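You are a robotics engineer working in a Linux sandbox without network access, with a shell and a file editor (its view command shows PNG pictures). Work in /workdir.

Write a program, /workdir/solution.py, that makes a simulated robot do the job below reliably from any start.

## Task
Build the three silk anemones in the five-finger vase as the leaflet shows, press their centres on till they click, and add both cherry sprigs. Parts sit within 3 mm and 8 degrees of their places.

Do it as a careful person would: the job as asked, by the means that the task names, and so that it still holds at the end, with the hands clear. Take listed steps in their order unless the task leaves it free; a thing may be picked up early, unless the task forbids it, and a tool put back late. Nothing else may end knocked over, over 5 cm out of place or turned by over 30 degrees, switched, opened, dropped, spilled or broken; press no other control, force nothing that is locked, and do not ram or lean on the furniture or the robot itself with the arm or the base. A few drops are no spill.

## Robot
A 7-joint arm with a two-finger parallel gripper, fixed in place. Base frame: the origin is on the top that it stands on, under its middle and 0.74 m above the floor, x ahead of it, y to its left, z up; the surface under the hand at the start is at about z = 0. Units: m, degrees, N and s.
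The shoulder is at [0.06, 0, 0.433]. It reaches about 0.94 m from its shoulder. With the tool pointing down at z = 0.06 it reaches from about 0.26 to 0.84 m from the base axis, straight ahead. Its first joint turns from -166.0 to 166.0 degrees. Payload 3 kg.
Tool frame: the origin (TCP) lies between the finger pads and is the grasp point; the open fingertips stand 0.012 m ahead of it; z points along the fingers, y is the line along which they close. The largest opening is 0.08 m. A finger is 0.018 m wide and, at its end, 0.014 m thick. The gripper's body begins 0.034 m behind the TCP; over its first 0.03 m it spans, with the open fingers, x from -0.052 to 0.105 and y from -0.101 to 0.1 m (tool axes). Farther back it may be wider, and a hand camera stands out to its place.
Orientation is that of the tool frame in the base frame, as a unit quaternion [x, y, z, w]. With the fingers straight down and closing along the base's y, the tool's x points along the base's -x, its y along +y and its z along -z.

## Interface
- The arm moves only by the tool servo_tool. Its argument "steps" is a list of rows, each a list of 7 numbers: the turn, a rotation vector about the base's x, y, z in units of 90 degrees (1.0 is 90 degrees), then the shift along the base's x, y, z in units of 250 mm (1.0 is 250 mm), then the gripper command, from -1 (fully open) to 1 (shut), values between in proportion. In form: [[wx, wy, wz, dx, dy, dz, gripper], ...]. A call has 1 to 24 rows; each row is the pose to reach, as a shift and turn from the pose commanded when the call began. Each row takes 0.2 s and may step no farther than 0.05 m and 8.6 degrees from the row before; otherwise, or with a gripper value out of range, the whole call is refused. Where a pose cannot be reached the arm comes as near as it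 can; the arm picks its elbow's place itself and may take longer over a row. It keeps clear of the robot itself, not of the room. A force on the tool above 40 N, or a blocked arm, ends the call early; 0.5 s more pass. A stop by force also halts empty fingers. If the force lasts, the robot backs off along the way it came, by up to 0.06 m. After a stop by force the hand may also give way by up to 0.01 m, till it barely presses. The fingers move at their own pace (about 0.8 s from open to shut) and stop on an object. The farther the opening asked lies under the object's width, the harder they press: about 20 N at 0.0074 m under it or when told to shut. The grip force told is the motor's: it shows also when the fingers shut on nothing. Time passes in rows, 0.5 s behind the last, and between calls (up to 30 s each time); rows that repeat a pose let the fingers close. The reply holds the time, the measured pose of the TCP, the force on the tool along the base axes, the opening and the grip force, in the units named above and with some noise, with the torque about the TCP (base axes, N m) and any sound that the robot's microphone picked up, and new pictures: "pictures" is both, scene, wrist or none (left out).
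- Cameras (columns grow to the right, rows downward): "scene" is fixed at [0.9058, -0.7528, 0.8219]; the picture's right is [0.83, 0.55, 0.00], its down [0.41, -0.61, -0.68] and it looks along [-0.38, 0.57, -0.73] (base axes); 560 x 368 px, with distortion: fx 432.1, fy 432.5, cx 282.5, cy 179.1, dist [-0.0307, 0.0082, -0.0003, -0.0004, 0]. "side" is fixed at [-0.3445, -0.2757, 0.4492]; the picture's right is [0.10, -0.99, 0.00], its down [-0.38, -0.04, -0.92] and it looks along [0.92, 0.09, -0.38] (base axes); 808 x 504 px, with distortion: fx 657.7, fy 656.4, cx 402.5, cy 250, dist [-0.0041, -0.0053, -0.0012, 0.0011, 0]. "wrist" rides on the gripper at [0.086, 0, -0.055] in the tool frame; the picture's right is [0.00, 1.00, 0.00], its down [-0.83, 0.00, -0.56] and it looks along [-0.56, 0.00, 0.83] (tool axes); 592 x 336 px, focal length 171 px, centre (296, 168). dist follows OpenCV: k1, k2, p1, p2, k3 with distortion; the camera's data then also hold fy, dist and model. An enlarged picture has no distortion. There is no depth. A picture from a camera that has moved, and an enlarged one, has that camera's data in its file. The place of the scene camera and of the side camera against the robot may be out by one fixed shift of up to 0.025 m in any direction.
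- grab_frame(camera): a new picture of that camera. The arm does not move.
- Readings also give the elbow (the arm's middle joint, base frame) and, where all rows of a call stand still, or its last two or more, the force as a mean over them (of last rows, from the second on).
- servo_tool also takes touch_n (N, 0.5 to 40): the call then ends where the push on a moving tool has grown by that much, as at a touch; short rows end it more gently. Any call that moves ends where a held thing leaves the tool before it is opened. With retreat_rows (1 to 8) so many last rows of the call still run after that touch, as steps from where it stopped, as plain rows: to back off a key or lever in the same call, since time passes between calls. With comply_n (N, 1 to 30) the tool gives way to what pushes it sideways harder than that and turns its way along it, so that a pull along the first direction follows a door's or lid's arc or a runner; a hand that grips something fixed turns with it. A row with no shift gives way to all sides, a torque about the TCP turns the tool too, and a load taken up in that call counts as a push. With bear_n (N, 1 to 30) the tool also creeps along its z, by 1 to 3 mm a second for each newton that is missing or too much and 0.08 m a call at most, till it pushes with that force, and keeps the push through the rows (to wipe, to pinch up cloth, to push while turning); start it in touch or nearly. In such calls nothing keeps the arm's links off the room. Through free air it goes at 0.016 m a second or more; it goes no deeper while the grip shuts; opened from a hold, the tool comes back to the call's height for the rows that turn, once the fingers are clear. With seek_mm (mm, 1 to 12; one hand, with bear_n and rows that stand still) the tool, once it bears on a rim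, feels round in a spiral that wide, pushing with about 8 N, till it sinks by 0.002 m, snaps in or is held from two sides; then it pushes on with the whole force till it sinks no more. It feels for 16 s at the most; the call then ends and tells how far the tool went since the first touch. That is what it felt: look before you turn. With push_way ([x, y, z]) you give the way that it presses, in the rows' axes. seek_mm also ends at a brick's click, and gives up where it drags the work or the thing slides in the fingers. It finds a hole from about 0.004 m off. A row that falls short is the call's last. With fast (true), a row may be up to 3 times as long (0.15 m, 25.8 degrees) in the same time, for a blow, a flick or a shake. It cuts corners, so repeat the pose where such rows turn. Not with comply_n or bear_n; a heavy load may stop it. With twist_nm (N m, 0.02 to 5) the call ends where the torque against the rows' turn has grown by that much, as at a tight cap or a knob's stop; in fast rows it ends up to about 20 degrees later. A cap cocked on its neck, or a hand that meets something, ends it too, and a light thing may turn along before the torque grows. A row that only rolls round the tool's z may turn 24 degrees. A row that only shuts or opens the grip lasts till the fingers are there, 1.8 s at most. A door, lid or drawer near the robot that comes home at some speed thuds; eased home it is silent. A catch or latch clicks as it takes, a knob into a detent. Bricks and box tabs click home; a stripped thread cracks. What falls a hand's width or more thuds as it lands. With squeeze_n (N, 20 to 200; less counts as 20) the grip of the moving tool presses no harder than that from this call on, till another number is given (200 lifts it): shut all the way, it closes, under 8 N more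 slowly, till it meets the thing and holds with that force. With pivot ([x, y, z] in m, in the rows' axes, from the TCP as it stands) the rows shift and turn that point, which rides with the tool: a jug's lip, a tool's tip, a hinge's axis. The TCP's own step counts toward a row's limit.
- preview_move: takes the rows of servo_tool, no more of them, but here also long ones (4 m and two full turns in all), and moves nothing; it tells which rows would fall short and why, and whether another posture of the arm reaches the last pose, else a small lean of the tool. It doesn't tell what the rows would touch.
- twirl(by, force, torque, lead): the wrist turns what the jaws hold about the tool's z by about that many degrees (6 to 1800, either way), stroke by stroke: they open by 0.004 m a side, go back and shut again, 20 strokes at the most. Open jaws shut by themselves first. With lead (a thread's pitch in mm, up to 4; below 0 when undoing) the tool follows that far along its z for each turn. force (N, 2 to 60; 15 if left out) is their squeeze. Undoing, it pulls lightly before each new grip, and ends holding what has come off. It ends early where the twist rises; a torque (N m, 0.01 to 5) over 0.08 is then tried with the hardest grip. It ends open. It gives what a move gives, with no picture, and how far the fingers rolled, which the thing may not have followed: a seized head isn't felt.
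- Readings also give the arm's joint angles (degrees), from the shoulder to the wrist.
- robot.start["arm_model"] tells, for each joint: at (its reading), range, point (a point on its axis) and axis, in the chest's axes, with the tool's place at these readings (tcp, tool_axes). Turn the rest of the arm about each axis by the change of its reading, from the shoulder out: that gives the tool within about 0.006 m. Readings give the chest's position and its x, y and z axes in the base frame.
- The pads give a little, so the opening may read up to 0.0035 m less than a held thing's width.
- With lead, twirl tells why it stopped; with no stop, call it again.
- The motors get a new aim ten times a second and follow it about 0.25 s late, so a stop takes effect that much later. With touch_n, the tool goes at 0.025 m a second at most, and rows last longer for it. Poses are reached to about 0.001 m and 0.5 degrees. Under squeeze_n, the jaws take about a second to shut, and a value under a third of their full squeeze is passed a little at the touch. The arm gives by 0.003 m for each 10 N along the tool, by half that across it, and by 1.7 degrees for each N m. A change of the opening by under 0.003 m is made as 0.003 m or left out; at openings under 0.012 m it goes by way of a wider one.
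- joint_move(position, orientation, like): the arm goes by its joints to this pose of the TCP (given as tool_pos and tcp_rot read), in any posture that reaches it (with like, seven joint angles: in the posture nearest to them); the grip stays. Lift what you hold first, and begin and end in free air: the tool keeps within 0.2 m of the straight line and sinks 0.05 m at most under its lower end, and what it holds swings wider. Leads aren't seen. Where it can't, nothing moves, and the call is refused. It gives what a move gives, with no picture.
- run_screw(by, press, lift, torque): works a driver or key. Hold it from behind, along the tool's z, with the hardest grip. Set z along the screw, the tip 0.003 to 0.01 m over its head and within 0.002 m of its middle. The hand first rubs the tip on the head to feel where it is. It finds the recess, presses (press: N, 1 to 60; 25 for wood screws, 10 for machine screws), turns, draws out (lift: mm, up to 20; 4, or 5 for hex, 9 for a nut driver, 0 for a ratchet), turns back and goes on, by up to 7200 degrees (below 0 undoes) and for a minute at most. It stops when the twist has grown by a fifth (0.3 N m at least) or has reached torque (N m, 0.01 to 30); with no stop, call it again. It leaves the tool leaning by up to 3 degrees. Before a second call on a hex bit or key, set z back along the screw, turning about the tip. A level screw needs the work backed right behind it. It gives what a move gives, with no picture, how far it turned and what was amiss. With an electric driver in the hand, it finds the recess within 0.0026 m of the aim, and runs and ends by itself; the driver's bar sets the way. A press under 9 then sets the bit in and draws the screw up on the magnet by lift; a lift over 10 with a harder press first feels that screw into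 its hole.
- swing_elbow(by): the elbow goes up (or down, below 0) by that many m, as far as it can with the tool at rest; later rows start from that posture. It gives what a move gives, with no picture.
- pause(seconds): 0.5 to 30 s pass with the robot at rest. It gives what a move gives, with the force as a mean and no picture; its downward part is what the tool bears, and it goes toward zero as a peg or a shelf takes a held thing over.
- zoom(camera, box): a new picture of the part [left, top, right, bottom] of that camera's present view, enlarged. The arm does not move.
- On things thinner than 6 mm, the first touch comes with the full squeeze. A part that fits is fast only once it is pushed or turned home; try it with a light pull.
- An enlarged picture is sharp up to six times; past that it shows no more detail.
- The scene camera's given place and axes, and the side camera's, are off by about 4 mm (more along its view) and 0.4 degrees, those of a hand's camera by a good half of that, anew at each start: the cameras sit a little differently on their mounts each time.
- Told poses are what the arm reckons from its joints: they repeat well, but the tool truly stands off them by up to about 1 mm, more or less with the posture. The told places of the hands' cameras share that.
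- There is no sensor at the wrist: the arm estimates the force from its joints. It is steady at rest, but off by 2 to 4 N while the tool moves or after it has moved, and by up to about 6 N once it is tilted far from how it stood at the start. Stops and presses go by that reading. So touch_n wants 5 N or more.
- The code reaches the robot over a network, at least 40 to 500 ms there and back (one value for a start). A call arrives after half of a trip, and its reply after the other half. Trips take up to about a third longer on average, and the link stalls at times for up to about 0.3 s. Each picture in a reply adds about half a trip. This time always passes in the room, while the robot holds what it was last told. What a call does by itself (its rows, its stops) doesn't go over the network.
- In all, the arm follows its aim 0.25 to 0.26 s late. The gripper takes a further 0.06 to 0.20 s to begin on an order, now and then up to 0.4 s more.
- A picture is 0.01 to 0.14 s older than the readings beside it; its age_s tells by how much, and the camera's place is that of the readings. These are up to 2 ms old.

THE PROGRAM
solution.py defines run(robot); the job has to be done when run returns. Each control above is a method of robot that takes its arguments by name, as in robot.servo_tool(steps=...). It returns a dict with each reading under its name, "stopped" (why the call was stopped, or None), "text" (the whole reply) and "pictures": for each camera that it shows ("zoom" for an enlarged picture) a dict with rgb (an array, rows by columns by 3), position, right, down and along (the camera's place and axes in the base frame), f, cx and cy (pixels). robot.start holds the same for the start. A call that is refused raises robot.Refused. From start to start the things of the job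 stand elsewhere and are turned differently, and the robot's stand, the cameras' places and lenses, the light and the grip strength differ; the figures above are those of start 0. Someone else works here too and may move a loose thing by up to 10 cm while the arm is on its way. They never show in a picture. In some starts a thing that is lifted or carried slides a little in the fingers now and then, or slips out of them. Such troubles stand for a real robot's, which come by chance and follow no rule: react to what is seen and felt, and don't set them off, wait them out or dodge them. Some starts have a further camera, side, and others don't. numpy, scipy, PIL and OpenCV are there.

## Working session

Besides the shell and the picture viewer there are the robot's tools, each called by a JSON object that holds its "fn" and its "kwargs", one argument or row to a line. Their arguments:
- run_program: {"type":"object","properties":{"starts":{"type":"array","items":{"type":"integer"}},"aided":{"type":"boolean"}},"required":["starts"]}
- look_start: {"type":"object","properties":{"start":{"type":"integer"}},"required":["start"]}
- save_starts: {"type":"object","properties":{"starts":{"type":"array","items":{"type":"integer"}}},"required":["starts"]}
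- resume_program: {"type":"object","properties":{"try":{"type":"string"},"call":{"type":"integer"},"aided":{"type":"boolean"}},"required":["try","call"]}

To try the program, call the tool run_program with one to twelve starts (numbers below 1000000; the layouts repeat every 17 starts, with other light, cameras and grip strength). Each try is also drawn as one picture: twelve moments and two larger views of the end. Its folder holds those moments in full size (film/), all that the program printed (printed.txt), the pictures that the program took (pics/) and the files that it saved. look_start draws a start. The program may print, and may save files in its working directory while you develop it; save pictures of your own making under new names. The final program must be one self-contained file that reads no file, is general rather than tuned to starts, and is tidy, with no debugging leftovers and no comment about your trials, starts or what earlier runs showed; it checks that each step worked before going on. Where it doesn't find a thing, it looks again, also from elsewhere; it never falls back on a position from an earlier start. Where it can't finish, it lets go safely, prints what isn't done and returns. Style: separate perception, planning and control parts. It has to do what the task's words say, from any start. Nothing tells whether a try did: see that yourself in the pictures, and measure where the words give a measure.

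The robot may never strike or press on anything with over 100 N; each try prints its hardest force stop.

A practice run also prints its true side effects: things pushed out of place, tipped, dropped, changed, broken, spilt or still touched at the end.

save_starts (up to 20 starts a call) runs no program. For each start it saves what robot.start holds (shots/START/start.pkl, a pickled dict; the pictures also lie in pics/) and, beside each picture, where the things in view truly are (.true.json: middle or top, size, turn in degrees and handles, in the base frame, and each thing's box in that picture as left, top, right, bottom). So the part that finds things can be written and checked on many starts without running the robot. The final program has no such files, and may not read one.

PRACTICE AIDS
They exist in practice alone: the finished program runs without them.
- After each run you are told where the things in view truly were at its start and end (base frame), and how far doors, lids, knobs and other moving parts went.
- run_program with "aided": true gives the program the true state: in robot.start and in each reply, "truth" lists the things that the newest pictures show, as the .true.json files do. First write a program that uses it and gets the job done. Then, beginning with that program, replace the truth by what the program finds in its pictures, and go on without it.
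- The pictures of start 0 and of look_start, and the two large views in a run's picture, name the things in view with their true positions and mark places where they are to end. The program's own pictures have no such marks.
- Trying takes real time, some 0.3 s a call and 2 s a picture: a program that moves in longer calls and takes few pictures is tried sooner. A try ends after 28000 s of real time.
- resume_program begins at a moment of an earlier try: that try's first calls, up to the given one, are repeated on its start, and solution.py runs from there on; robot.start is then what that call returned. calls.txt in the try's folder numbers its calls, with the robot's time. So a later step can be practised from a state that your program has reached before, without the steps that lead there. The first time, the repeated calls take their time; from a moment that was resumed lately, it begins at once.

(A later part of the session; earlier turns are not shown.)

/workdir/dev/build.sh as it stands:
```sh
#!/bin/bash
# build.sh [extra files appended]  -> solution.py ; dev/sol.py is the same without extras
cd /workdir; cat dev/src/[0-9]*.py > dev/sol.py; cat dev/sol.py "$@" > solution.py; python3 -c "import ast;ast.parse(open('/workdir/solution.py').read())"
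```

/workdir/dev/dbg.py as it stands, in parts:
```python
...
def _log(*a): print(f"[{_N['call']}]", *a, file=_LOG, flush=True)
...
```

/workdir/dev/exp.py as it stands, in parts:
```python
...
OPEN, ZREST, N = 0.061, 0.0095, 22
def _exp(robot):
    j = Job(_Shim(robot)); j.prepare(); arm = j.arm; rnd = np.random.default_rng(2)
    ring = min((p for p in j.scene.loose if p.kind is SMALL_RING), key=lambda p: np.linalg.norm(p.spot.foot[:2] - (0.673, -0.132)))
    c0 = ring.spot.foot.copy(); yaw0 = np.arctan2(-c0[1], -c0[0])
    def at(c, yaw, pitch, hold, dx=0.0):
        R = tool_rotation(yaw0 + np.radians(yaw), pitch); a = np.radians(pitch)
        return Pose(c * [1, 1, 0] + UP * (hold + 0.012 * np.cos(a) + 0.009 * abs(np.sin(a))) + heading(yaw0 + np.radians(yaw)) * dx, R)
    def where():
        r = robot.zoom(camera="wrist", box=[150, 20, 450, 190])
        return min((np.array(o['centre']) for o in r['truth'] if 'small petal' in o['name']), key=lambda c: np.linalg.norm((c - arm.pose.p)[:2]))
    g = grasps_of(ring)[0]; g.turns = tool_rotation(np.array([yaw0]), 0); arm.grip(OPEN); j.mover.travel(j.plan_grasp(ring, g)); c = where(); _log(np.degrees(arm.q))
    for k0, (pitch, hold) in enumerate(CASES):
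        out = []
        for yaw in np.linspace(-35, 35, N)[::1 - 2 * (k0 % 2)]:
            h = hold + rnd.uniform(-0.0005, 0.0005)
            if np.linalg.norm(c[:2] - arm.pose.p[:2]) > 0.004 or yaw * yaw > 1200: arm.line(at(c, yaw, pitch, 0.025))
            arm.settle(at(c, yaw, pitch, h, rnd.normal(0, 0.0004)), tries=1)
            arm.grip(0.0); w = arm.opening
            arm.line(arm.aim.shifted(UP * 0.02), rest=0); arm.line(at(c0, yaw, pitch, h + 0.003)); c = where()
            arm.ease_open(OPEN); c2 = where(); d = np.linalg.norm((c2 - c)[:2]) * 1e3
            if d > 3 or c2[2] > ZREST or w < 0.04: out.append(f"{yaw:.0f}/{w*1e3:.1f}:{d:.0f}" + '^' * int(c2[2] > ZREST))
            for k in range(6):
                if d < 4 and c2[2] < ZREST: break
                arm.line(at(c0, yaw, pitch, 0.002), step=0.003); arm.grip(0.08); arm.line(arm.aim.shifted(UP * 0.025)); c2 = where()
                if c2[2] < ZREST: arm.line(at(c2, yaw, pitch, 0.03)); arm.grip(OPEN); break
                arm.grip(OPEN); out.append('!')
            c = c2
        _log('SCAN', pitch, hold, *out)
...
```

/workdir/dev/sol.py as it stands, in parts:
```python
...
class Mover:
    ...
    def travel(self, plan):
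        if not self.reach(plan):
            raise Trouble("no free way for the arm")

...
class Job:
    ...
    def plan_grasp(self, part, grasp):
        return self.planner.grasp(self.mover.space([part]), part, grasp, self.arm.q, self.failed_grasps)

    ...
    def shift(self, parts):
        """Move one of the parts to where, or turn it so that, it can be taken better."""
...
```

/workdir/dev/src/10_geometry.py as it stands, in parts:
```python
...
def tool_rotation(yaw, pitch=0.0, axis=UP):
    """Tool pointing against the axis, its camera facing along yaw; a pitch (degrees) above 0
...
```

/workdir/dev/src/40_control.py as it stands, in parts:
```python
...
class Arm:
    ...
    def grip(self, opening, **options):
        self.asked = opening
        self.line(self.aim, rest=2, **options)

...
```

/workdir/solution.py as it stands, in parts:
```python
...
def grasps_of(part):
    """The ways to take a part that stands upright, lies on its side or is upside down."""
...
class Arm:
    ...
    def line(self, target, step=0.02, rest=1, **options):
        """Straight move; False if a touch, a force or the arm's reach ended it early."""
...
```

```bash
cd /workdir; cat runs/051_start92/printed.txt | tail -30; cat runs/051_start92/log.txt | tail; cat dev/shim.py dev/mkres.py; cat dev/src/42_mover.py
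```

```text
EXC y for the arm")
<run_path>.Trouble: no free way for the arm

  File "solution.py", line 2823, in _exp
    g = grasps_of(ring)[0]; g.turns = tool_rotation(np.array([yaw0]), 0); arm.grip(OPEN); j.mover.travel(j.plan_grasp(ring, g)); c = where(); _log(np.degrees(arm.q))
                                                                                          ~~~~~~~~~~~~~~^^^^^^^^^^^^^^^^^^^^^^^
  File "solution.py", line 2741, in g
    try: r = f(self, *a, **k)
             ~^^^^^^^^^^^^^^^
  File "solution.py", line 2120, in travel
    raise Trouble("no free way for the arm")
<run_path>.Trouble: no free way for the arm



class _Shim:
    """A resumed robot whose start holds a wrist picture."""
    def __init__(s, r):
        s.r, s.start = r, dict(r.start)
        s.start["pictures"] = {c: r.grab_frame(camera=c)["pictures"][c] for c in ("scene", "wrist")}
    def __getattr__(s, n): return getattr(s.r, n)
"""mkres.py run call : solution.py that goes on from the state saved at that call"""
import sys,base64,subprocess,glob,re
run,call=sys.argv[1],int(sys.argv[2])
raw=open(f'/workdir/runs/{run}/state{call:04d}.pkl','rb').read()
open('/workdir/dev/res.py','w').write(f'''
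import base64 as _b64
_ST = _pk.loads(_b64.b64decode({base64.b64encode(raw)!r}))
_N['call'] += {call} - 2
def _prep(j):
    st, s = _ST, j.scene
    K = {{k.name: k for k in (LONG_STEM, SHORT_STEM, SPRIG, CALYX, LARGE_RING, SMALL_RING, CENTRE)}}
    s.table = Table(st['table']['middle'], st['table']['yaw'])
    for k, c in (('vase', Vase), ('rack', Rack), ('leaflet', Leaflet)): setattr(s, k, st[k] and c(*st[k]))
    P = lambda p: Part(K[p[0]], p[1], Spot(p[2], p[3]), p[4])
    s.loose = [P(p) for p in st['loose']]; s.stacks = [[P(p) for p in x] for x in st['stacks']]
    j.arm.camera_error, j.arm.cast = st['err'], st['cast']
    done = [x for x in STEPS if j.placed(x)]; f = j.do_step
    j.do_step = lambda x: None if x in done or {len(sys.argv) > 3} and STEPS.index(x) >= len(done) + {int(sys.argv[3]) if len(sys.argv) > 3 else 0} else f(x)
Job.prepare = _prep
_runjob = lambda robot: Job(_Shim(robot)).run()
''')
subprocess.run('cd /workdir; dev/build.sh dev/dbg.py dev/shim.py dev/res.py '+' '.join(sys.argv[4:]),shell=True)


class Mover:
    """Takes the hand, with what it holds, through the known scene."""

    def __init__(self, robot, scene):
        self.arm, self.kin, self.scene = Arm(robot), Kinematics(robot.start), scene
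        self.planner = Planner(self.kin, self.arm.mount)
        self.part = self.held = None     # what the fingers hold, and its spot in tool axes
        self.trail = []                  # the postures that the arm has passed through

    @property
    def load(self):
        return None if self.part is None else Load(self.part.kind, self.held)

    def space(self, without=()):
        return Space(self.kin, self.scene.spheres(without), self.scene.walls())

    def unknown_space(self):
        """Before the room is known: high over the table, and inside each long edge that may have a wall."""
        table = self.scene.table
        walls = [(table.share(0, side) - side * table.across * 0.02, -side * table.across) for side in (1, -1)]
        walls = [wall for wall in walls
                 if Space(self.kin, [], [wall]).gap(self.arm.q[None], Arm.FULL_OPENING)[0] > -0.06]
        lid = sheet(table.share(-1, -1) + UP * 0.2, *(2 * Table.HALF[:, None] * [table.along, table.across]), 0.08)
        lid = lid[np.linalg.norm((lid - self.kin.shoulder)[:, :2], axis=1) > 0.2]
        return Space(self.kin, balls(lid, 0.06), walls)

    def check_hold(self):
        if self.part is not None and (self.arm.slipped or self.arm.opening < self.part.kind.widths[0]):
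            self.arm.grip(0.0)
            if self.arm.opening < self.part.kind.widths[0]:
                part, near = self.part, self.held.in_base(self.arm.pose).foot
                self.part = self.held = None
                raise Missing(part, near)

    def let_go(self):
        width = open_width(self.part.kind)
        self.part = self.held = None
        self.arm.ease_open(width)

    def catches(self, part, held):
        """Shut the fingers to feel whether the part that they let go has stayed between them."""
        self.arm.grip(0.0)
        if self.arm.opening > part.kind.widths[0]:
            self.part, self.held = part, held
        return self.part is not None

    def rise(self, height):
        self.arm.line(self.arm.aim.shifted(UP * max(height - self.arm.aim.p[2], 0.0)), rest=0)

    def reach(self, plan, space=None):
        """Go to the plan's pose in free air; whether there was a way."""
        way = plan and find_way(space or self.space(), self.arm.opening, self.load, self.arm.q, plan.q, self.trail)
        return bool(way) and all(self._hop(q) for q in way)

    def travel(self, plan):
        if not self.reach(plan):
            raise Trouble("no free way for the arm")

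    def _hop(self, q, splits=3):
        """One straight move of the joints; in halves where the arm won't take it whole."""
        arm, pose = self.arm, self.kin.forward(q)
        arrived = arm.joint_move(pose, q)
        if arrived is None and splits:
            return self._hop((arm.q + q) / 2, splits - 1) and self._hop(q, splits - 1)
        if arrived is None:
            arrived = arm.line(pose)
        self.trail.append(arm.q)
        self.check_hold()
        return arrived
```

```bash
cd /workdir; cat dev/src/34_plans.py dev/src/15_things.py
```

```text
# ======================================================================================
# Planning: views, grasps and placings
# ======================================================================================

YAWS = np.radians(np.arange(0.0, 360.0, 10.0))
HOVER = 0.045


@dataclass
class Plan:
    """A pose in free air with its posture, and the pose that the hand goes on to from there."""
    cost: float
    q: np.ndarray
    ready: Pose
    work: Pose


@dataclass
class Grasp:
    """Where a part will lie in tool axes, and the tool's rotations that take it so."""
    held: Spot
    turns: np.ndarray


def pose_holding(held, target, near):
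    """The tool's pose that puts a spot given in tool axes on the target, turned least from near."""
    axis = near @ held.axis
    R = turn(unit(np.cross(axis, target.axis)) * np.radians(angle_between(axis, target.axis))) @ near
    return Pose(target.foot - R @ held.foot, R)


def up_in_tool(pitch):
    return UP @ tool_rotation(0.0, pitch)


def pitch_of(held):
    """The tool's pitch at which the held part stands upright."""
    return np.degrees(np.arctan2(-held.axis[0], -held.axis[2]))


def pad_stretch(pitch, height):
    """The two ends of the pads' stretch that lies this high over their lowest corner, in tool axes."""
    pad = sheet(np.array([-0.009, 0, -0.009]), [0.018, 0, 0], [0, 0, 0.021], 0.0005)
    above = pad @ up_in_tool(pitch)
    stretch = pad[np.abs(above - above.min() - height) < 0.0004]
    return stretch[[stretch[:, 0].argmin(), stretch[:, 0].argmax()]]


def grasps_of(part):
    """The ways to take a part that stands upright, lies on its side or is upside down."""
    kind, spot = part.kind, part.spot
    if spot.axis[2] > 0.5:
        return [Grasp(Spot(-up_in_tool(pitch) * (kind.hold + 0.012 * np.cos(np.radians(pitch))
                                                 + 0.009 * abs(np.sin(np.radians(pitch)))), up_in_tool(pitch)),
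                      tool_rotation(YAWS, pitch, spot.axis))
                for pitch in (0, -10, 10, -20, 20, -30, -40, -44, -48) + (30, 40) * (kind in RODS)]
    if spot.axis[2] < -0.5:
        ways = [(pitch, tool_rotation(YAWS, pitch, -spot.axis)) for pitch in (-45, -35, 0)]
    else:
        yaw = np.arctan2(spot.axis[1], spot.axis[0])
        ways = [(pitch, tool_rotation([yaw + side], pitch)) for pitch in (-45, -30, -15, 0, 20) for side in (0, np.pi)]
    height = np.clip(spot.at(kind.waist)[2] - 0.001, 0.002, 0.009)
    return [Grasp(Spot(pad_stretch(pitch, height).mean(0) - spot.axis @ turns[0] * kind.waist, spot.axis @ turns[0]),
                  turns) for pitch, turns in ways]


def edge_grasps_of(part):
    """Ways to take a standing part with the very edges of the pads; only good for moving it on the table."""
    kind, found = part.kind, []
    if part.spot.axis[2] > 0.9:
        for beyond, pitch in product((-0.002, 0.12 * kind.radius, 0.25 * kind.radius), (0, -20, 20, -35, -48, -54)):
            ends, up = pad_stretch(pitch, 0.005), up_in_tool(pitch)
            found += [Grasp(Spot(end + unit(end - other) * beyond - up * kind.waist, up), tool_rotation(YAWS, pitch))
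                      for end, other in (ends, ends[::-1])]
    return found


def release_pitch(kind, held):
    """The tool's pitch for leaving a part on the table: a rod lying, the rest so that they end upright."""
    pitch = pitch_of(held)
    if kind in RODS:
        return np.clip(pitch - np.copysign(90, pitch), -45, 25)
    return 45 if pitch > 55 else np.clip(pitch, -45, 25)


def lowest_height(up):
    """The tool's height at which the hand is just clear of the table; up is given in tool axes."""
    return 0.002 - (hand_boxes(0.0)[:, CORNERS, np.arange(3)] @ up).min()


def open_width(kind):
    return min(0.08, max(0.024, kind.widths[1] + 0.012))


def least_depth(kind):
    """How far the part's foot has to be under its entry before it may be let go."""
    return 0.012 if kind in RODS else {CENTRE: 0.0038, SMALL_RING: 0.005}.get(kind, 0.006)


def repeats(turns, failed):
    """How many of the failed rotations each of these is like; endless for one that has failed twice."""
    traces = np.einsum("aij,bij->ab", turns, np.reshape(failed, (-1, 3, 3)))
    return np.where((traces > 2.96).sum(1) < 2, (traces > 2.4).sum(1), np.inf)


def crowding(gap, roomy):
    return np.maximum(0, 1 - gap / roomy) ** 2


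class Planner:
    """Chooses among the ways to hold the hand: in reach, clear of things, with a free view."""

    def __init__(self, kinematics, mount):
        self.kin, self.mount = kinematics, mount

    def _best(self, space, ready, work, costs, opening, near):
        best = None
        for i in np.argsort(costs):
            if not np.isfinite(costs[i]) or (best and costs[i] >= best.cost - 0.05):
                break
            poses = [Pose(pose.p[i], pose.R[i]) for pose in (ready, work) if pose]
            posture = space.posture(poses, opening, near)
            if posture and (best is None or costs[i] + posture[0] < best.cost):
                best = Plan(costs[i] + posture[0], posture[1], poses[0], poses[-1])
        return best

    def _sight(self, space, poses, target):
        return space.sight_gap(poses.p + poses.R @ self.mount.p, target)

    def overhead(self, space, under, target, outward, near, opening, load):
        """The camera high over a place, or as near it as the arm reaches well, aimed at the target
        with the picture's long side along outward."""
        rel = (under - self.kin.shoulder) * [1, 1, 0]
        aside = rel - outward * (rel @ outward)
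        rel = aside + outward * max(rel @ outward, np.sqrt(max(0.3 ** 2 - aside @ aside, 0)))
        under = self.kin.shoulder * [1, 1, 0] + unit(rel) * min(np.linalg.norm(rel), 0.6)
        yaw = np.arctan2(outward[1], outward[0]) + np.radians([90, -90, 90, -90])
        eyes = under + np.outer([0.47, 0.47, 0.52, 0.52], UP)
        sight = target - eyes
        R = tool_rotation(yaw, np.degrees(np.arctan2(np.sum(sight * heading(yaw), 1), -sight[:, 2])) - 20)
        poses = Pose(eyes - R @ self.mount.p, R)
        costs = np.where(space.hand_gap(poses, opening, load) > 0.02, 0.0, np.inf)
        return self._best(space, poses, None, costs, opening, near)

    def view(self, space, target, distance, yaws, slants, near, opening, load, costs):
        """A pose that shows the target from one of these yaws, each at its cost, and slants (degrees from upright)."""
        aheads = (35, 25, 45)     # of the line of sight, against the tool's axis
        yaw, slant, ahead = (a.ravel() for a in np.meshgrid(yaws, slants, aheads, indexing="ij"))
        R = tool_rotation(yaw, slant - ahead)
        eyes = target + distance * (UP * np.cos(np.radians(slant))[:, None]
                                    - heading(yaw) * np.sin(np.radians(slant))[:, None])
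        poses = Pose(eyes - R @ self.mount.p, R)
        sight = np.array([space.sight_gap(eye[None], eye + 0.8 * (target - eye))[0] for eye in eyes])
        costs = (np.repeat(costs, len(slants) * len(aheads)) + 2 * crowding(sight, 0.02)
                 + 0.01 * (np.abs(slant - slants[0]) + np.abs(ahead - aheads[0])))
        return self._best(space, poses, None, np.where(space.hand_gap(poses, opening, load) > 0.02, costs, np.inf),
                          opening, near)

    def grasp(self, space, part, grasp, near, failed=()):
        """The hand over the part and round it; the space holds everything but the part."""
        kind, spot, R = part.kind, part.spot, grasp.turns
        work = Pose(spot.foot - R @ grasp.held.foot, R)
        back = np.broadcast_to(spot.axis, work.p.shape) if part.sunk else unit(UP - R[:, :, 2])
        ready, opening = work.shifted(back * HOVER), open_width(kind)
        gaps = np.min([space.hand_gap(work.shifted(back * HOVER * share), opening, low_pads=True)
                       for share in (0, 0.5, 1)], 0)
        seen = spot.at(0.05 if kind is SPRIG else kind.height - 0.006) + UP * 0.004
        costs = 3 * crowding(gaps, 0.02) + 2 * repeats(R, failed) + sum(
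            2 * crowding(self._sight(space, poses, seen), 0.012) for poses in (ready, work))
        return self._best(space, ready, work, np.where(gaps > 0.003, costs, np.inf), opening, near)

    def _waiting(self, kind, held):
        """Where the entry lies in tool axes while the part waits, so that the camera looks down on it
        past the part."""
        eye = self.mount.p - held.foot
        height = eye @ held.axis
        out = np.linalg.norm(eye - height * held.axis)
        wait = max(0.018 if kind in RODS else 0.025, 0.75 * out - height)
        aside = 0.0
        for above, radius in ((0, 0.008),) if kind in RODS else kind.outline:
            share = (above + wait) / (height + wait)
            if share < 0.8:
                aside = max(aside, (radius + 0.007 - out * share) / (1 - share))
        return held.foot - held.axis * wait + unit(eye - height * held.axis) * aside, wait

    def placing(self, space, kind, held, entry, depths, near, failed, squeeze):
        """The held part near an entry (a pin's tip or a tube's mouth), and as deep as it may go.

        Depths are those of its foot under the entry: the least at which it may be let go, and where
        it sits home. The fingers may come closer to things than they should by squeeze.
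        """
        R = frame_about(entry.axis) @ turn(YAWS[:, None] * UP) @ frame_about(held.axis).T
        level, (waiting, wait) = Pose(entry.foot - R @ held.foot, R), self._waiting(kind, held)
        ready, width, load = Pose(entry.foot - R @ waiting, R), open_width(kind), Load(kind, held)
        gaps = np.min([space.hand_gap(poses, width, load) for poses in (ready, level.shifted(entry.axis * wait))]
                      + [space.hand_gap(level.shifted(-entry.axis * deep), width) + squeeze
                         for deep in (-wait / 2, depths[0])], 0)
        depth, goes = np.full(len(YAWS), depths[0]), gaps > 0.001
        for deeper in np.linspace(*depths, 5)[1:]:
            goes &= space.hand_gap(level.shifted(-entry.axis * deeper), width) > 0.005
            depth[goes] = deeper
        costs = (3 * crowding(gaps, 0.015) + (depths[1] - depth) * 20
                 + 3 * crowding(self._sight(space, ready, entry.at(0.004)), 0.008)
                 + crowding(self._sight(space, level, entry.at(0.004)), 0.008) + 3 * repeats(R, failed))
        work = level.shifted(-entry.axis * depth[:, None])
        return self._best(space, ready, work, np.where(gaps > 0.001, costs, np.inf), width, near)

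    def pressing(self, space, top, near):
        """The shut fingertips over a top, and on it."""
        for pitch in (0, -10, 10, -20, -30):
            R = tool_rotation(YAWS, pitch, top.axis)
            work = Pose(top.at(-0.009) + R[:, :, 2] * -0.021, R)
            ready = work.shifted(top.axis * 0.04)
            gaps = np.minimum(space.hand_gap(ready, 0.0), space.hand_gap(work, 0.0))
            costs = 3 * crowding(gaps, 0.015) + 3 * crowding(self._sight(space, ready, top.at(0.004)), 0.008)
            plan = self._best(space, ready, work, np.where(gaps > 0.002, costs, np.inf), 0.0, near)
            if plan:
                return plan
        return None

    def setting_down(self, space, table, kind, held, near):
        """The held part over a free place well inside the table, and as low there as the hand goes."""
        pitch, here = release_pitch(kind, held), self.kin.forward(near).p
        up, load = up_in_tool(pitch), Load(kind, held)
        height = max(0.001 - (load.points @ up).min(), lowest_height(up))
        places = table.grid(0.03).points().reshape(-1, 3)
        reach = np.linalg.norm((places - self.kin.shoulder)[:, :2], axis=1)
        free = (cdist(places, space.spheres[:, :3]) - space.spheres[:, 3]).min(1)
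        costs = (4 * crowding(free, 0.13) + 6 * crowding(table.room(places), 0.22) + ((reach - 0.52) / 0.2) ** 2
                 + np.linalg.norm(places - here, axis=1))
        R = tool_rotation(YAWS, pitch)
        for place in places[np.argsort(costs)[:12]]:
            work = Pose(np.tile(place + UP * height, (len(YAWS), 1)), R)
            gaps = space.hand_gap(work.shifted(UP * 0.015), open_width(kind), load)
            plan = self._best(space, work.shifted(UP * HOVER), work,
                              np.where(gaps > 0.012, crowding(gaps, 0.02), np.inf), open_width(kind), near)
            if plan:
                return plan
        return None

# ======================================================================================
# The things of the job: their shapes, and what is known of where they are
# ======================================================================================

def balls(points, radius):
    points = np.reshape(points, (-1, 3))
    return np.column_stack([points, np.broadcast_to(radius, len(points))])


@dataclass(frozen=True, eq=False)
class Kind:
    """A round part; its outline is a list of (height, radius) from the foot up."""
    name: str
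    outline: tuple
    hold: float              # the height on it to which the fingertips reach when it stands
    waist: float             # the height at which it is taken when it has fallen over
    widths: tuple            # the least and the most that the grip reads on it
    pitches: tuple           # the tool's pitches against its axis at which it can be seen and placed
    rise: float = 0.0        # the height of its hub, on which the next part rests
    play: float = 0.0        # how far it sits above the hub under it

    @property
    def height(self):
        return self.outline[-1][0]

    @property
    def radius(self):
        return max(radius for _, radius in self.outline)

    def radius_at(self, height):
        return np.interp(height, *np.transpose(self.outline))

    @cached_property
    def spheres(self):
        """Spheres that cover the part as it stands at the origin."""
        found = []
        for height in np.linspace(0.001, self.height - 0.001, int(self.height / 0.004) + 2):
            radius = self.radius_at(height)
            if radius < 0.005:
                found.append(balls(UP * height, radius))
            else:
                found.append(balls(circle(UP * height, UP, radius - 0.001, int(radius / 0.0008)), 0.0015))
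                found.append(balls(UP * height, min(radius, 0.008, self.height - height)))
        return np.vstack(found)


PIN_LENGTH, PIN_RADIUS, COLLAR_RADIUS, SHAFT_RADIUS = 0.0263, 0.0028, 0.0068, 0.0035


def stem_kind(name, length):
    seat = length - PIN_LENGTH
    outline = ((0, SHAFT_RADIUS), (seat - 0.0084, SHAFT_RADIUS), (seat - 0.0024, COLLAR_RADIUS), (seat, COLLAR_RADIUS),
               (seat + 1e-5, PIN_RADIUS), (length - 0.003, PIN_RADIUS), (length, 0.00135))
    return Kind(name, outline, hold=seat + 0.002, waist=length - 0.05, widths=(0.001, 0.012), pitches=(-95, 95))


LONG_STEM, SHORT_STEM = stem_kind("long stem", 0.154), stem_kind("short stem", 0.118)
SPRIG = Kind("sprig", ((0, SHAFT_RADIUS), (0.066, SHAFT_RADIUS), (0.07, 0.0095), (0.114, 0.0095)),
             hold=0.099, waist=0.092, widths=(0.004, 0.023), pitches=(-30, 95))
CALYX = Kind("calyx", ((0, 0.009), (0.0025, 0.013), (0.01, 0.0137)),
             hold=0.002, waist=0.008, widths=(0.018, 0.031), pitches=(-60, 25), rise=0.01)
LARGE_RING = Kind("large ring", ((0, 0.013), (0.006, 0.022), (0.013, 0.028), (0.018, 0.03)),
                  hold=0.005, waist=0.015, widths=(0.045, 0.064), pitches=(-60, 14), rise=0.0036, play=0.0004)
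SMALL_RING = Kind("small ring", ((0, 0.012), (0.006, 0.018), (0.012, 0.0215), (0.016, 0.0225)),
                  hold=0.0085, waist=0.013, widths=(0.033, 0.049), pitches=(-60, 12), rise=0.0036, play=0.0003)
CENTRE = Kind("centre", ((0, 0.0084), (0.0135, 0.0085), (0.0165, 0.0074), (0.018, 0.0062), (0.019, 0.0046),
                         (0.0203, 0.0024)),
              hold=0.009, waist=0.01, widths=(0.011, 0.021), pitches=(-60, 30), rise=0.02, play=0.001)
HUB_RADIUS, HOLE_RADIUS, COUNTERSINK = 0.0105, 0.0032, 0.0014
BEADS_HEIGHT, BEADS_RADIUS = 0.0125, 0.00975
STEMS, RINGS = (LONG_STEM, SHORT_STEM), (LARGE_RING, SMALL_RING)
RODS = STEMS + (SPRIG,)


@dataclass(eq=False)
class Part:
    kind: Kind
    colour: str
    spot: Spot
    sunk: float = 0.0        # how much of its foot is hidden in the rack or the vase

    def __str__(self):
        return f"{self.colour} {self.kind.name}" if self.kind in RINGS else self.kind.name

    @property
    def middle(self):
        return self.spot.at(self.kind.height / 2)

    def spheres(self):
        local = self.kind.spheres
        return balls(self.spot.foot + local[:, :3] @ frame_about(self.spot.axis).T, local[:, 3])


@dataclass
class Fixture:
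    """Something that stands on the table: its middle there and the heading of its long side."""
    middle: np.ndarray
    yaw: float

    @property
    def along(self):
        return heading(self.yaw)

    @property
    def across(self):
        return heading(self.yaw + np.pi / 2)

    def place(self, local):
        return self.middle + np.asarray(local) @ np.stack([self.along, self.across, UP])

    def local(self, points):
        return (points - self.middle) @ np.stack([self.along, self.across, UP], 1)

    def apart(self, other):
        """How far the ends of the two lie apart, either way round."""
        ends = np.array([(-0.1, 0, 0), (0.1, 0, 0)])
        return min(np.linalg.norm(self.place(ends) - other.place(way), axis=1).max() for way in (ends, -ends))

    def spheres(self):
        local = self.shape()
        return balls(self.place(local[:, :3]), local[:, 3])


class Table(Fixture):
    HALF = np.array([0.6, 0.35])

    def room(self, points):
        """Distance from the nearest edge, below 0 off the table."""
        return (self.HALF - np.abs(self.local(points)[..., :2])).min(-1)

    def share(self, along, across):
        """The place at these shares of the way from the middle to the edges."""
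        return self.place([*(self.HALF * [along, across]), 0.0])

    def grid(self, cell):
        corners = np.array([self.share(along, across)[:2] for along in (1, -1) for across in (1, -1)])
        return Grid(corners.min(0), corners.max(0), cell)


class Vase(Fixture):
    SIZE = (0.22, 0.076)
    MOUTHS = np.array([(-0.0839, 0, 0.07605), (-0.0418, 0, 0.0769), (0, 0, 0.0772),
                       (0.0418, 0, 0.0769), (0.0839, 0, 0.07605)])
    LEANS = np.radians([-15.2, -7.5, 0.0, 7.5, 15.2])
    RIM_RADIUS, FUNNEL_RADIUS, BORE_RADIUS, FUNNEL_DEPTH = 0.0115, 0.0066, 0.00407, 0.0026
    DEPTH = 0.0283

    def mouth(self, tube):
        lean = self.LEANS[tube]
        return Spot(self.place(self.MOUTHS[tube]), self.along * np.sin(lean) + UP * np.cos(lean))

    @classmethod
    def shape(cls):
        found = [balls(segment([-0.06, 0, 0.02], [0.06, 0, 0.02], 0.012), 0.039),
                 balls([(-0.082, 0, 0.024), (0.082, 0, 0.024)], 0.031)]
        for tube in range(5):
            mouth = cls(np.zeros(3), 0.0).mouth(tube)
            found += [balls(mouth.at(np.array([-0.012, -0.02, -0.028])), 0.0125),
                      balls(circle(mouth.at(-0.002), mouth.axis, 0.01, 12), 0.0025)]
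        return np.vstack(found)


class Rack(Fixture):
    SIZE, HEIGHT, DEPTH, BORE_RADIUS = (0.222, 0.044), 0.024, 0.018, 0.0042
    HOLES = np.arange(-2, 3) * 0.044

    def hole(self, index):
        return Spot(self.place([self.HOLES[index], 0, self.HEIGHT - self.DEPTH]), UP)

    @classmethod
    def shape(cls):
        length, width = np.subtract(cls.SIZE, 0.008)
        top = sheet(np.array([-length / 2, -width / 2, cls.HEIGHT - 0.004]), [length, 0, 0], [0, width, 0], 0.009)
        return np.vstack([balls(top, 0.006), balls(segment([-0.09, 0, 0.003], [0.09, 0, 0.003], 0.012), 0.023)])


class Leaflet(Fixture):
    """Its middle is that of the front edge; it leans back towards across."""
    WIDTH, DEPTH, TOP = 0.422, 0.19, np.array([0.0, 0.151, 0.265])

    @classmethod
    def shape(cls):
        left, width = np.array([0.008 - cls.WIDTH / 2, 0.01, -0.005]), [cls.WIDTH - 0.016, 0, 0]
        back = left + [0, cls.DEPTH - 0.02, 0]
        return np.vstack([balls(sheet(left, width, cls.TOP, 0.02), 0.016),
                          balls(sheet(back, width, left + cls.TOP - back, 0.03), 0.02),
                          balls(sheet(left, width, back - left, 0.025), 0.016)])
```

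```bash
cd /workdir; python3 - <<'E'
s=open('dev/exp.py').read()
s=s.replace("""    c0 = ring.spot.foot.copy(); yaw0""","""    j.shift([ring]); ring = j.scene.loose[-1]; _log('RING', ring.kind.name, ring.spot.foot)
    c0 = ring.spot.foot.copy(); yaw0""")
s=s.replace("""g.turns = tool_rotation(np.array([yaw0]), 0); arm.grip(OPEN); j.mover.travel(j.plan_grasp(ring, g));""","""pl = j.plan_grasp(ring, g); yaw0 = np.arctan2(-pl.work.R[1, 0], -pl.work.R[0, 0]); _log('YAW', np.degrees(yaw0), pl.work.R, tool_rotation(yaw0, 0)); arm.grip(OPEN); j.mover.travel(pl);""")
open('dev/exp.py','w').write(s)
E
grep -n "def tool_rotation" -A12 dev/src/10_geometry.py; cat dev/res.py | cut -c1-150 | head -30; cat dev/build.sh; cat dev/src/40_control.py
```

```text
55:def tool_rotation(yaw, pitch=0.0, axis=UP):
56-    """Tool pointing against the axis, its camera facing along yaw; a pitch (degrees) above 0
57-    swings the fingers the way the camera faces."""
58-    yaw, pitch = np.broadcast_arrays(np.asarray(yaw, float), np.radians(pitch))
59-    spin = turn(yaw.reshape(-1, 1) * UP)
60-    lean = turn(pitch.reshape(-1, 1) * np.array([0.0, -1.0, 0.0]))
61-    result = frame_about(axis) @ spin @ np.diag([-1.0, 1.0, -1.0]) @ lean
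62-    return result.reshape(yaw.shape + (3, 3))
63-
64-
65-@dataclass
66-class Pose:
67-    """Place and turn of the tool in the base frame."""

import base64 as _b64
_ST = _pk.loads(_b64.b64decode(b'gASVPggAAAAAAAB9lCiMBXRhYmxllH2UKIwGbWlkZGxllIwWbnVtcHkuX2NvcmUubXVsdGlhcnJheZSMDF9yZWNvbnN0cnVjdJSTlIwFbnVtcHmUjAduZ
_N['call'] += 23 - 2
def _prep(j):
    st, s = _ST, j.scene
    K = {k.name: k for k in (LONG_STEM, SHORT_STEM, SPRIG, CALYX, LARGE_RING, SMALL_RING, CENTRE)}
    s.table = Table(st['table']['middle'], st['table']['yaw'])
    for k, c in (('vase', Vase), ('rack', Rack), ('leaflet', Leaflet)): setattr(s, k, st[k] and c(*st[k]))
    P = lambda p: Part(K[p[0]], p[1], Spot(p[2], p[3]), p[4])
    s.loose = [P(p) for p in st['loose']]; s.stacks = [[P(p) for p in x] for x in st['stacks']]
    j.arm.camera_error, j.arm.cast = st['err'], st['cast']
    done = [x for x in STEPS if j.placed(x)]; f = j.do_step
    j.do_step = lambda x: None if x in done or True and STEPS.index(x) >= len(done) + 0 else f(x)
Job.prepare = _prep
_runjob = lambda robot: Job(_Shim(robot)).run()
#!/bin/bash
# build.sh [extra files appended]  -> solution.py ; dev/sol.py is the same without extras
cd /workdir; cat dev/src/[0-9]*.py > dev/sol.py; cat dev/sol.py "$@" > solution.py; python3 -c "import ast;ast.parse(open('/workdir/solution.py').read())"

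# ======================================================================================
# Control: moving
# ======================================================================================

class Trouble(Exception):
    """A step didn't work out."""


class Missing(Trouble):
    """A part isn't where it was thought to be; it may lie near this place."""

    def __init__(self, part, near):
        super().__init__(f"the {part} isn't where it should be")
        self.part, self.near = part, near


class Lost(Trouble):
    """A part wasn't found anywhere."""


class VaseMoved(Trouble):
    """The vase doesn't show where it was."""


class Arm:
    """The robot's controls in metres and poses, with the pose it was last told kept track of."""

    FULL_OPENING = 0.08
    FINEST = 5500.0      # pixels for a metre; finer pictures show more than the known shapes hold

    def __init__(self, robot):
        self.robot = robot
        self.clicked = self.touched = False
        self._read(robot.start)
        self.aim = self.pose
        self.asked = min(self.opening, self.FULL_OPENING)
        self.camera_error, self.cast = np.zeros(6), None
        self.lens = Picture(robot.start["pictures"]["wrist"])
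        self.mount = Pose(self.pose.to_tool(self.lens.eye), self.pose.R.T @ self.lens.R)

    def _read(self, reply):
        self.pose = Pose(np.array(reply["tool_pos"], float), Rotation.from_quat(reply["tcp_rot"]).as_matrix())
        self.q = np.radians(reply["joint angles"])
        self.opening = reply["grip_width"]
        self.force = np.array(reply["contact_force"], float)
        self.slipped = "left the tool" in reply["text"]
        self.clicked |= "snap" in reply["text"]

    def _servo(self, rows, end, **options):
        """Send the rows; True if all of them ran."""
        reply = self.robot.servo_tool(steps=[[float(x) for x in row] for row in rows], **options)
        self._read(reply)
        self.touched = bool(reply["stopped"]) and not self.slipped
        cut_short = bool(reply["stopped"]) or "out of reach" in reply["text"]
        give = 0.003 + 0.0004 * np.linalg.norm(self.force)
        if cut_short or np.linalg.norm(self.pose.p - end.p) > give:
            self.aim = self.pose
            return False
        self.aim = end
        return True

    def _rows(self, target, step):
        shift, spin = target.p - self.aim.p, rotvec_of(target.R @ self.aim.R.T)
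        count = max(1, int(np.ceil(max(np.linalg.norm(shift) / step, np.degrees(np.linalg.norm(spin)) / 6))))
        grip = float(np.clip(1 - 2 * self.asked / self.FULL_OPENING, -1, 1))
        shares = np.arange(1, count + 1) / count
        return [[*(spin * s / (np.pi / 2)), *(shift * s / 0.25), grip] for s in shares], shift, spin

    def line(self, target, step=0.02, rest=1, **options):
        """Straight move; False if a touch, a force or the arm's reach ended it early."""
        while True:
            rows, shift, spin = self._rows(target, step)
            if len(rows) + rest <= 24:
                return self._servo(rows + rows[-1:] * rest, target, **options)
            share = min(20, len(rows) - 1) / len(rows)
            end = Pose(self.aim.p + shift * share, turn(spin * share) @ self.aim.R)
            if not self._servo(rows[:min(20, len(rows) - 1)], end, **options):
                return False

    def settle(self, target, within=0.0003, tries=3):
        """Go to the target and take out what the joints' friction leaves over."""
        if not self.line(target):
            return False
        for _ in range(tries):
            miss = target.p - self.pose.p
            if np.linalg.norm(miss) < within * 1.5:
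                break
            if not self.line(self.aim.shifted(miss * 0.8)):
                return False
        return True

    def grip(self, opening, **options):
        self.asked = opening
        self.line(self.aim, rest=2, **options)

    def ease_open(self, opening):
        """Open in small steps, so that what was held doesn't follow a finger."""
        widths = np.linspace(self.opening, opening, max(2, int((opening - self.opening) / 0.004) + 1))[1:]
        self.asked = opening
        self._servo([[0] * 6 + [1 - 2 * width / self.FULL_OPENING] for width in (*widths, opening)], self.aim)

    def joint_move(self, pose, q):
        """Whether the arm arrived; None if it refused to go."""
        try:
            reply = self.robot.joint_move(position=[float(x) for x in pose.p],
                                          orientation=[float(x) for x in Rotation.from_matrix(pose.R).as_quat()],
                                          like=[float(x) for x in np.degrees(q)])
        except self.robot.Refused:
            return None
        self._read(reply)
        arrived = not reply["stopped"] and np.linalg.norm(self.pose.p - pose.p) < 0.004
        self.aim = pose if arrived else self.pose
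        return arrived

    def _pixels(self, points):
        self.lens.told = Pose(self.pose.to_base(self.mount.p), self.pose.R @ self.mount.R)
        return np.clip(self.lens.correct(self.camera_error).project(points), 0, self.lens.size)

    def _zoom(self, middle, factor):
        half = self.lens.size / factor / 2
        middle = np.clip(middle, half, self.lens.size - half)
        reply = self.robot.zoom(camera="wrist", box=[float(x) for x in (*(middle - half), *(middle + half))])
        return Picture(reply["pictures"]["zoom"], self.camera_error, self.pose, self.opening, self.cast)

    def look(self, points):
        """A picture of the hand's camera, enlarged so far as these points stay in it."""
        uv = self._pixels(points)
        factor = (self.lens.size / np.maximum(np.ptp(uv, axis=0), 1)).min()
        factor = min(factor, self.FINEST / self.lens.scale(np.mean(points, 0)))
        return self._zoom((uv.min(0) + uv.max(0)) / 2, np.clip(factor, 1.05, 6.0))

    def look_ahead(self, target):
        """All that the hand's camera sees short of the fingers, round the target."""
        return self._zoom([self._pixels(target)[0], 0.0], 1.56)

    def look_from_afar(self):
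        """Pictures of the cameras that are fixed in the room."""
        names = [name for name in self.robot.start["pictures"] if name != "wrist"]
        return [Picture(self.robot.grab_frame(camera=name)["pictures"][name]) for name in names]
```

View /workdir/runs/051_start92/film.png

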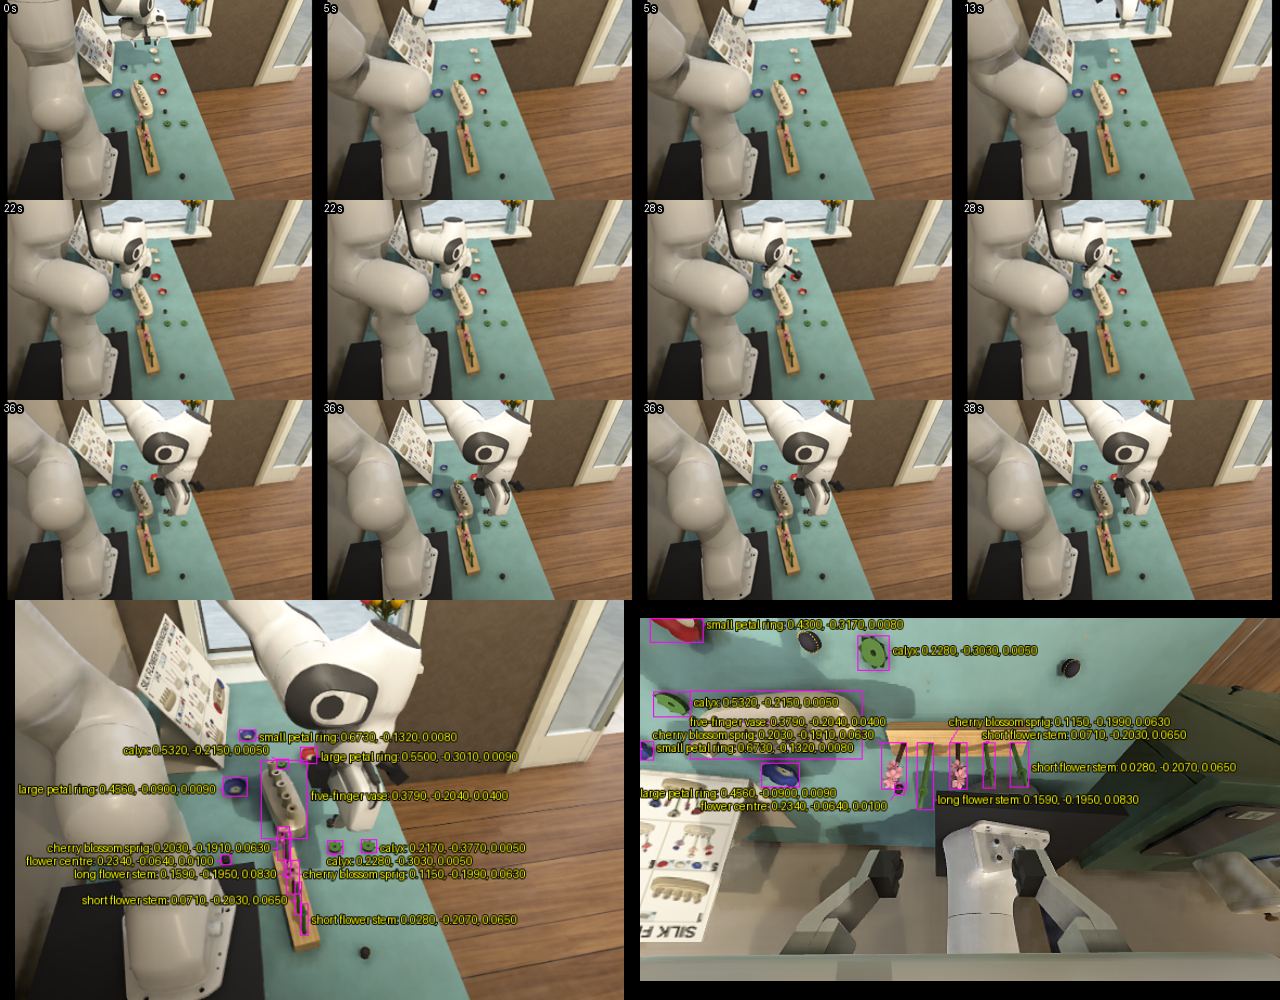

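```bash
cd /workdir; python3 - <<'E'
s=open('dev/exp.py').read()
s=s.replace("g = grasps_of(ring)[0];","g = grasps_of(ring)[6];")
s=s.replace("arm.grip(OPEN); j.mover.travel(pl);","arm.grip(OPEN); j.mover.travel(pl); arm.line(at(c0, 0, 0, 0.04));")
open('dev/exp.py','w').write(s)
E
cd dev; python3 mkres.py 047_start92 23 0 dev/exp.py; tail -32 ../solution.py | cut -c1-220
```

```text
CASES = [(p, h) for p, a in ((0, .012), (-10, .0107), (-20, .0102), (-30, .0103), (-40, .0115)) for h in (0.0063, 0.0075, a)]
OPEN, ZREST, N = 0.061, 0.0095, 22
def _exp(robot):
    j = Job(_Shim(robot)); j.prepare(); arm = j.arm; rnd = np.random.default_rng(2)
    ring = min((p for p in j.scene.loose if p.kind is SMALL_RING), key=lambda p: np.linalg.norm(p.spot.foot[:2] - (0.673, -0.132)))
    j.shift([ring]); ring = j.scene.loose[-1]; _log('RING', ring.kind.name, ring.spot.foot)
    c0 = ring.spot.foot.copy(); yaw0 = np.arctan2(-c0[1], -c0[0])
    def at(c, yaw, pitch, hold, dx=0.0):
        R = tool_rotation(yaw0 + np.radians(yaw), pitch); a = np.radians(pitch)
        return Pose(c * [1, 1, 0] + UP * (hold + 0.012 * np.cos(a) + 0.009 * abs(np.sin(a))) + heading(yaw0 + np.radians(yaw)) * dx, R)
    def where():
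        r = robot.zoom(camera="wrist", box=[150, 20, 450, 190])
        return min((np.array(o['centre']) for o in r['truth'] if 'small petal' in o['name']), key=lambda c: np.linalg.norm((c - arm.pose.p)[:2]))
    g = grasps_of(ring)[6]; pl = j.plan_grasp(ring, g); yaw0 = np.arctan2(-pl.work.R[1, 0], -pl.work.R[0, 0]); _log('YAW', np.degrees(yaw0), pl.work.R, tool_rotation(yaw0, 0)); arm.grip(OPEN); j.mover.travel(pl); arm.lin
    for k0, (pitch, hold) in enumerate(CASES):
        out = []
        for yaw in np.linspace(-35, 35, N)[::1 - 2 * (k0 % 2)]:
            h = hold + rnd.uniform(-0.0005, 0.0005)
            if np.linalg.norm(c[:2] - arm.pose.p[:2]) > 0.004 or yaw * yaw > 1200: arm.line(at(c, yaw, pitch, 0.025))
            arm.settle(at(c, yaw, pitch, h, rnd.normal(0, 0.0004)), tries=1)
            arm.grip(0.0); w = arm.opening
            arm.line(arm.aim.shifted(UP * 0.02), rest=0); arm.line(at(c0, yaw, pitch, h + 0.003)); c = where()
            arm.ease_open(OPEN); c2 = where(); d = np.linalg.norm((c2 - c)[:2]) * 1e3
            if d > 3 or c2[2] > ZREST or w < 0.04: out.append(f"{yaw:.0f}/{w*1e3:.1f}:{d:.0f}" + '^' * int(c2[2] > ZREST))
            for k in range(6):
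                if d < 4 and c2[2] < ZREST: break
                arm.line(at(c0, yaw, pitch, 0.002), step=0.003); arm.grip(0.08); arm.line(arm.aim.shifted(UP * 0.025)); c2 = where()
                if c2[2] < ZREST: arm.line(at(c2, yaw, pitch, 0.03)); arm.grip(OPEN); break
                arm.grip(OPEN); out.append('!')
            c = c2
        _log('SCAN', pitch, hold, *out)
_runjob = _exp
```

{"fn": "resume_program", "kwargs": {
  "try": "047_start92",
  "call": 23,
  "aided": true
}}

```text
start 92: the program ran to its end; ended at 3013 s after 2684 calls; force stops 0; side effects: none; picture: runs/052_start92/film.png
truly, at the start (base frame, m): five-finger vase middle [0.379, -0.204, 0.04], turned 11.0 degrees; short flower stem middle [0.028, -0.207, 0.065], turned 5.0 degrees; calyx middle [0.217, -0.377, 0.005], turned 62.0 degrees; large petal ring middle [0.55, -0.301, 0.009], turned 158.0 degrees; small petal ring middle [0.43, -0.317, 0.008], turned -92.0 degrees; long flower stem middle [0.159, -0.195, 0.083], turned 5.0 degrees; calyx middle [0.532, -0.215, 0.005], turned 90.0 degrees; large petal ring middle [0.819, -0.333, 0.009], turned 98.0 degrees; small petal ring middle [0.709, -0.339, 0.008], turned -122.0 degrees; short flower stem middle [0.071, -0.203, 0.065], turned 5.0 degrees; calyx middle [0.228, -0.303, 0.005], turned -101.0 degrees; large petal ring middle [0.456, -0.09, 0.009], turned -132.0 degrees; small petal ring middle [0.673, -0.132, 0.008], turned 64.0 degrees; cherry blossom sprig middle [0.203, -0.191, 0.063], turned 5.0 degrees; cherry blossom sprig middle [0.115, -0.199, 0.063], turned 5.0 degrees; flower centre middle [0.234, -0.064, 0.01], turned 138.0 degrees
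truly, at the end (base frame, m): five-finger vase middle [0.379, -0.204, 0.04], turned 11.0 degrees; short flower stem middle [0.028, -0.207, 0.065], turned 5.0 degrees; calyx middle [0.217, -0.377, 0.005], turned 62.0 degrees; large petal ring middle [0.549, -0.303, 0.009], turned 165.0 degrees; small petal ring middle [0.43, -0.317, 0.008], turned -92.0 degrees; long flower stem middle [0.159, -0.195, 0.083], turned 5.0 degrees; calyx middle [0.531, -0.214, 0.005], turned 90.0 degrees; large petal ring middle [0.819, -0.333, 0.009], turned 98.0 degrees; small petal ring middle [0.709, -0.339, 0.008], turned -122.0 degrees; short flower stem middle [0.071, -0.203, 0.065], turned 5.0 degrees; calyx middle [0.228, -0.303, 0.005], turned -101.0 degrees; large petal ring middle [0.456, -0.09, 0.009], turned -132.0 degrees; small petal ring middle [0.661, -0.205, 0.008], turned -42.0 degrees; cherry blossom sprig middle [0.203, -0.191, 0.063], turned 5.0 degrees; cherry blossom sprig middle [0.115, -0.199, 0.063], turned 5.0 degrees; flower centre middle [0.234, -0.064, 0.01], turned 138.0 degrees
```

```bash
cd /workdir; grep -E "SCAN|RING" runs/052_*/log.txt | cut -c1-260
```

```text
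[51] RING small ring [ 0.67 -0.2  -0.  ]
[178] SCAN 0 0.0063
[301] SCAN 0 0.0075
[423] SCAN 0 0.012
[544] SCAN -10 0.0063
[668] SCAN -10 0.0075
[791] SCAN -10 0.0107
[921] SCAN -20 0.0063
[1053] SCAN -20 0.0075
[1181] SCAN -20 0.0102
[1313] SCAN -30 0.0063
[1447] SCAN -30 0.0075
[1595] SCAN -30 0.0103 -5/43.7:8^ -18/44.3:8^ !
[1727] SCAN -40 0.0063 22/0.0:0 25/0.0:0 28/0.0:0 32/0.0:0 35/0.0:0
[1865] SCAN -40 0.0075 35/0.0:0 32/0.0:0 28/0.0:0 25/0.0:0 22/0.0:0 18/0.0:15 15/0.0:0 12/0.0:0 8/0.0:0 5/0.0:0 2/0.0:0 -18/44.5:3 -25/44.3:4
[2032] SCAN -40 0.0115 -12/44.3:9^ 8/44.3:9^ 22/0.0:0^ ! ! ! ! ! ! 25/41.4:3 32/0.0:0 35/0.0:0
```

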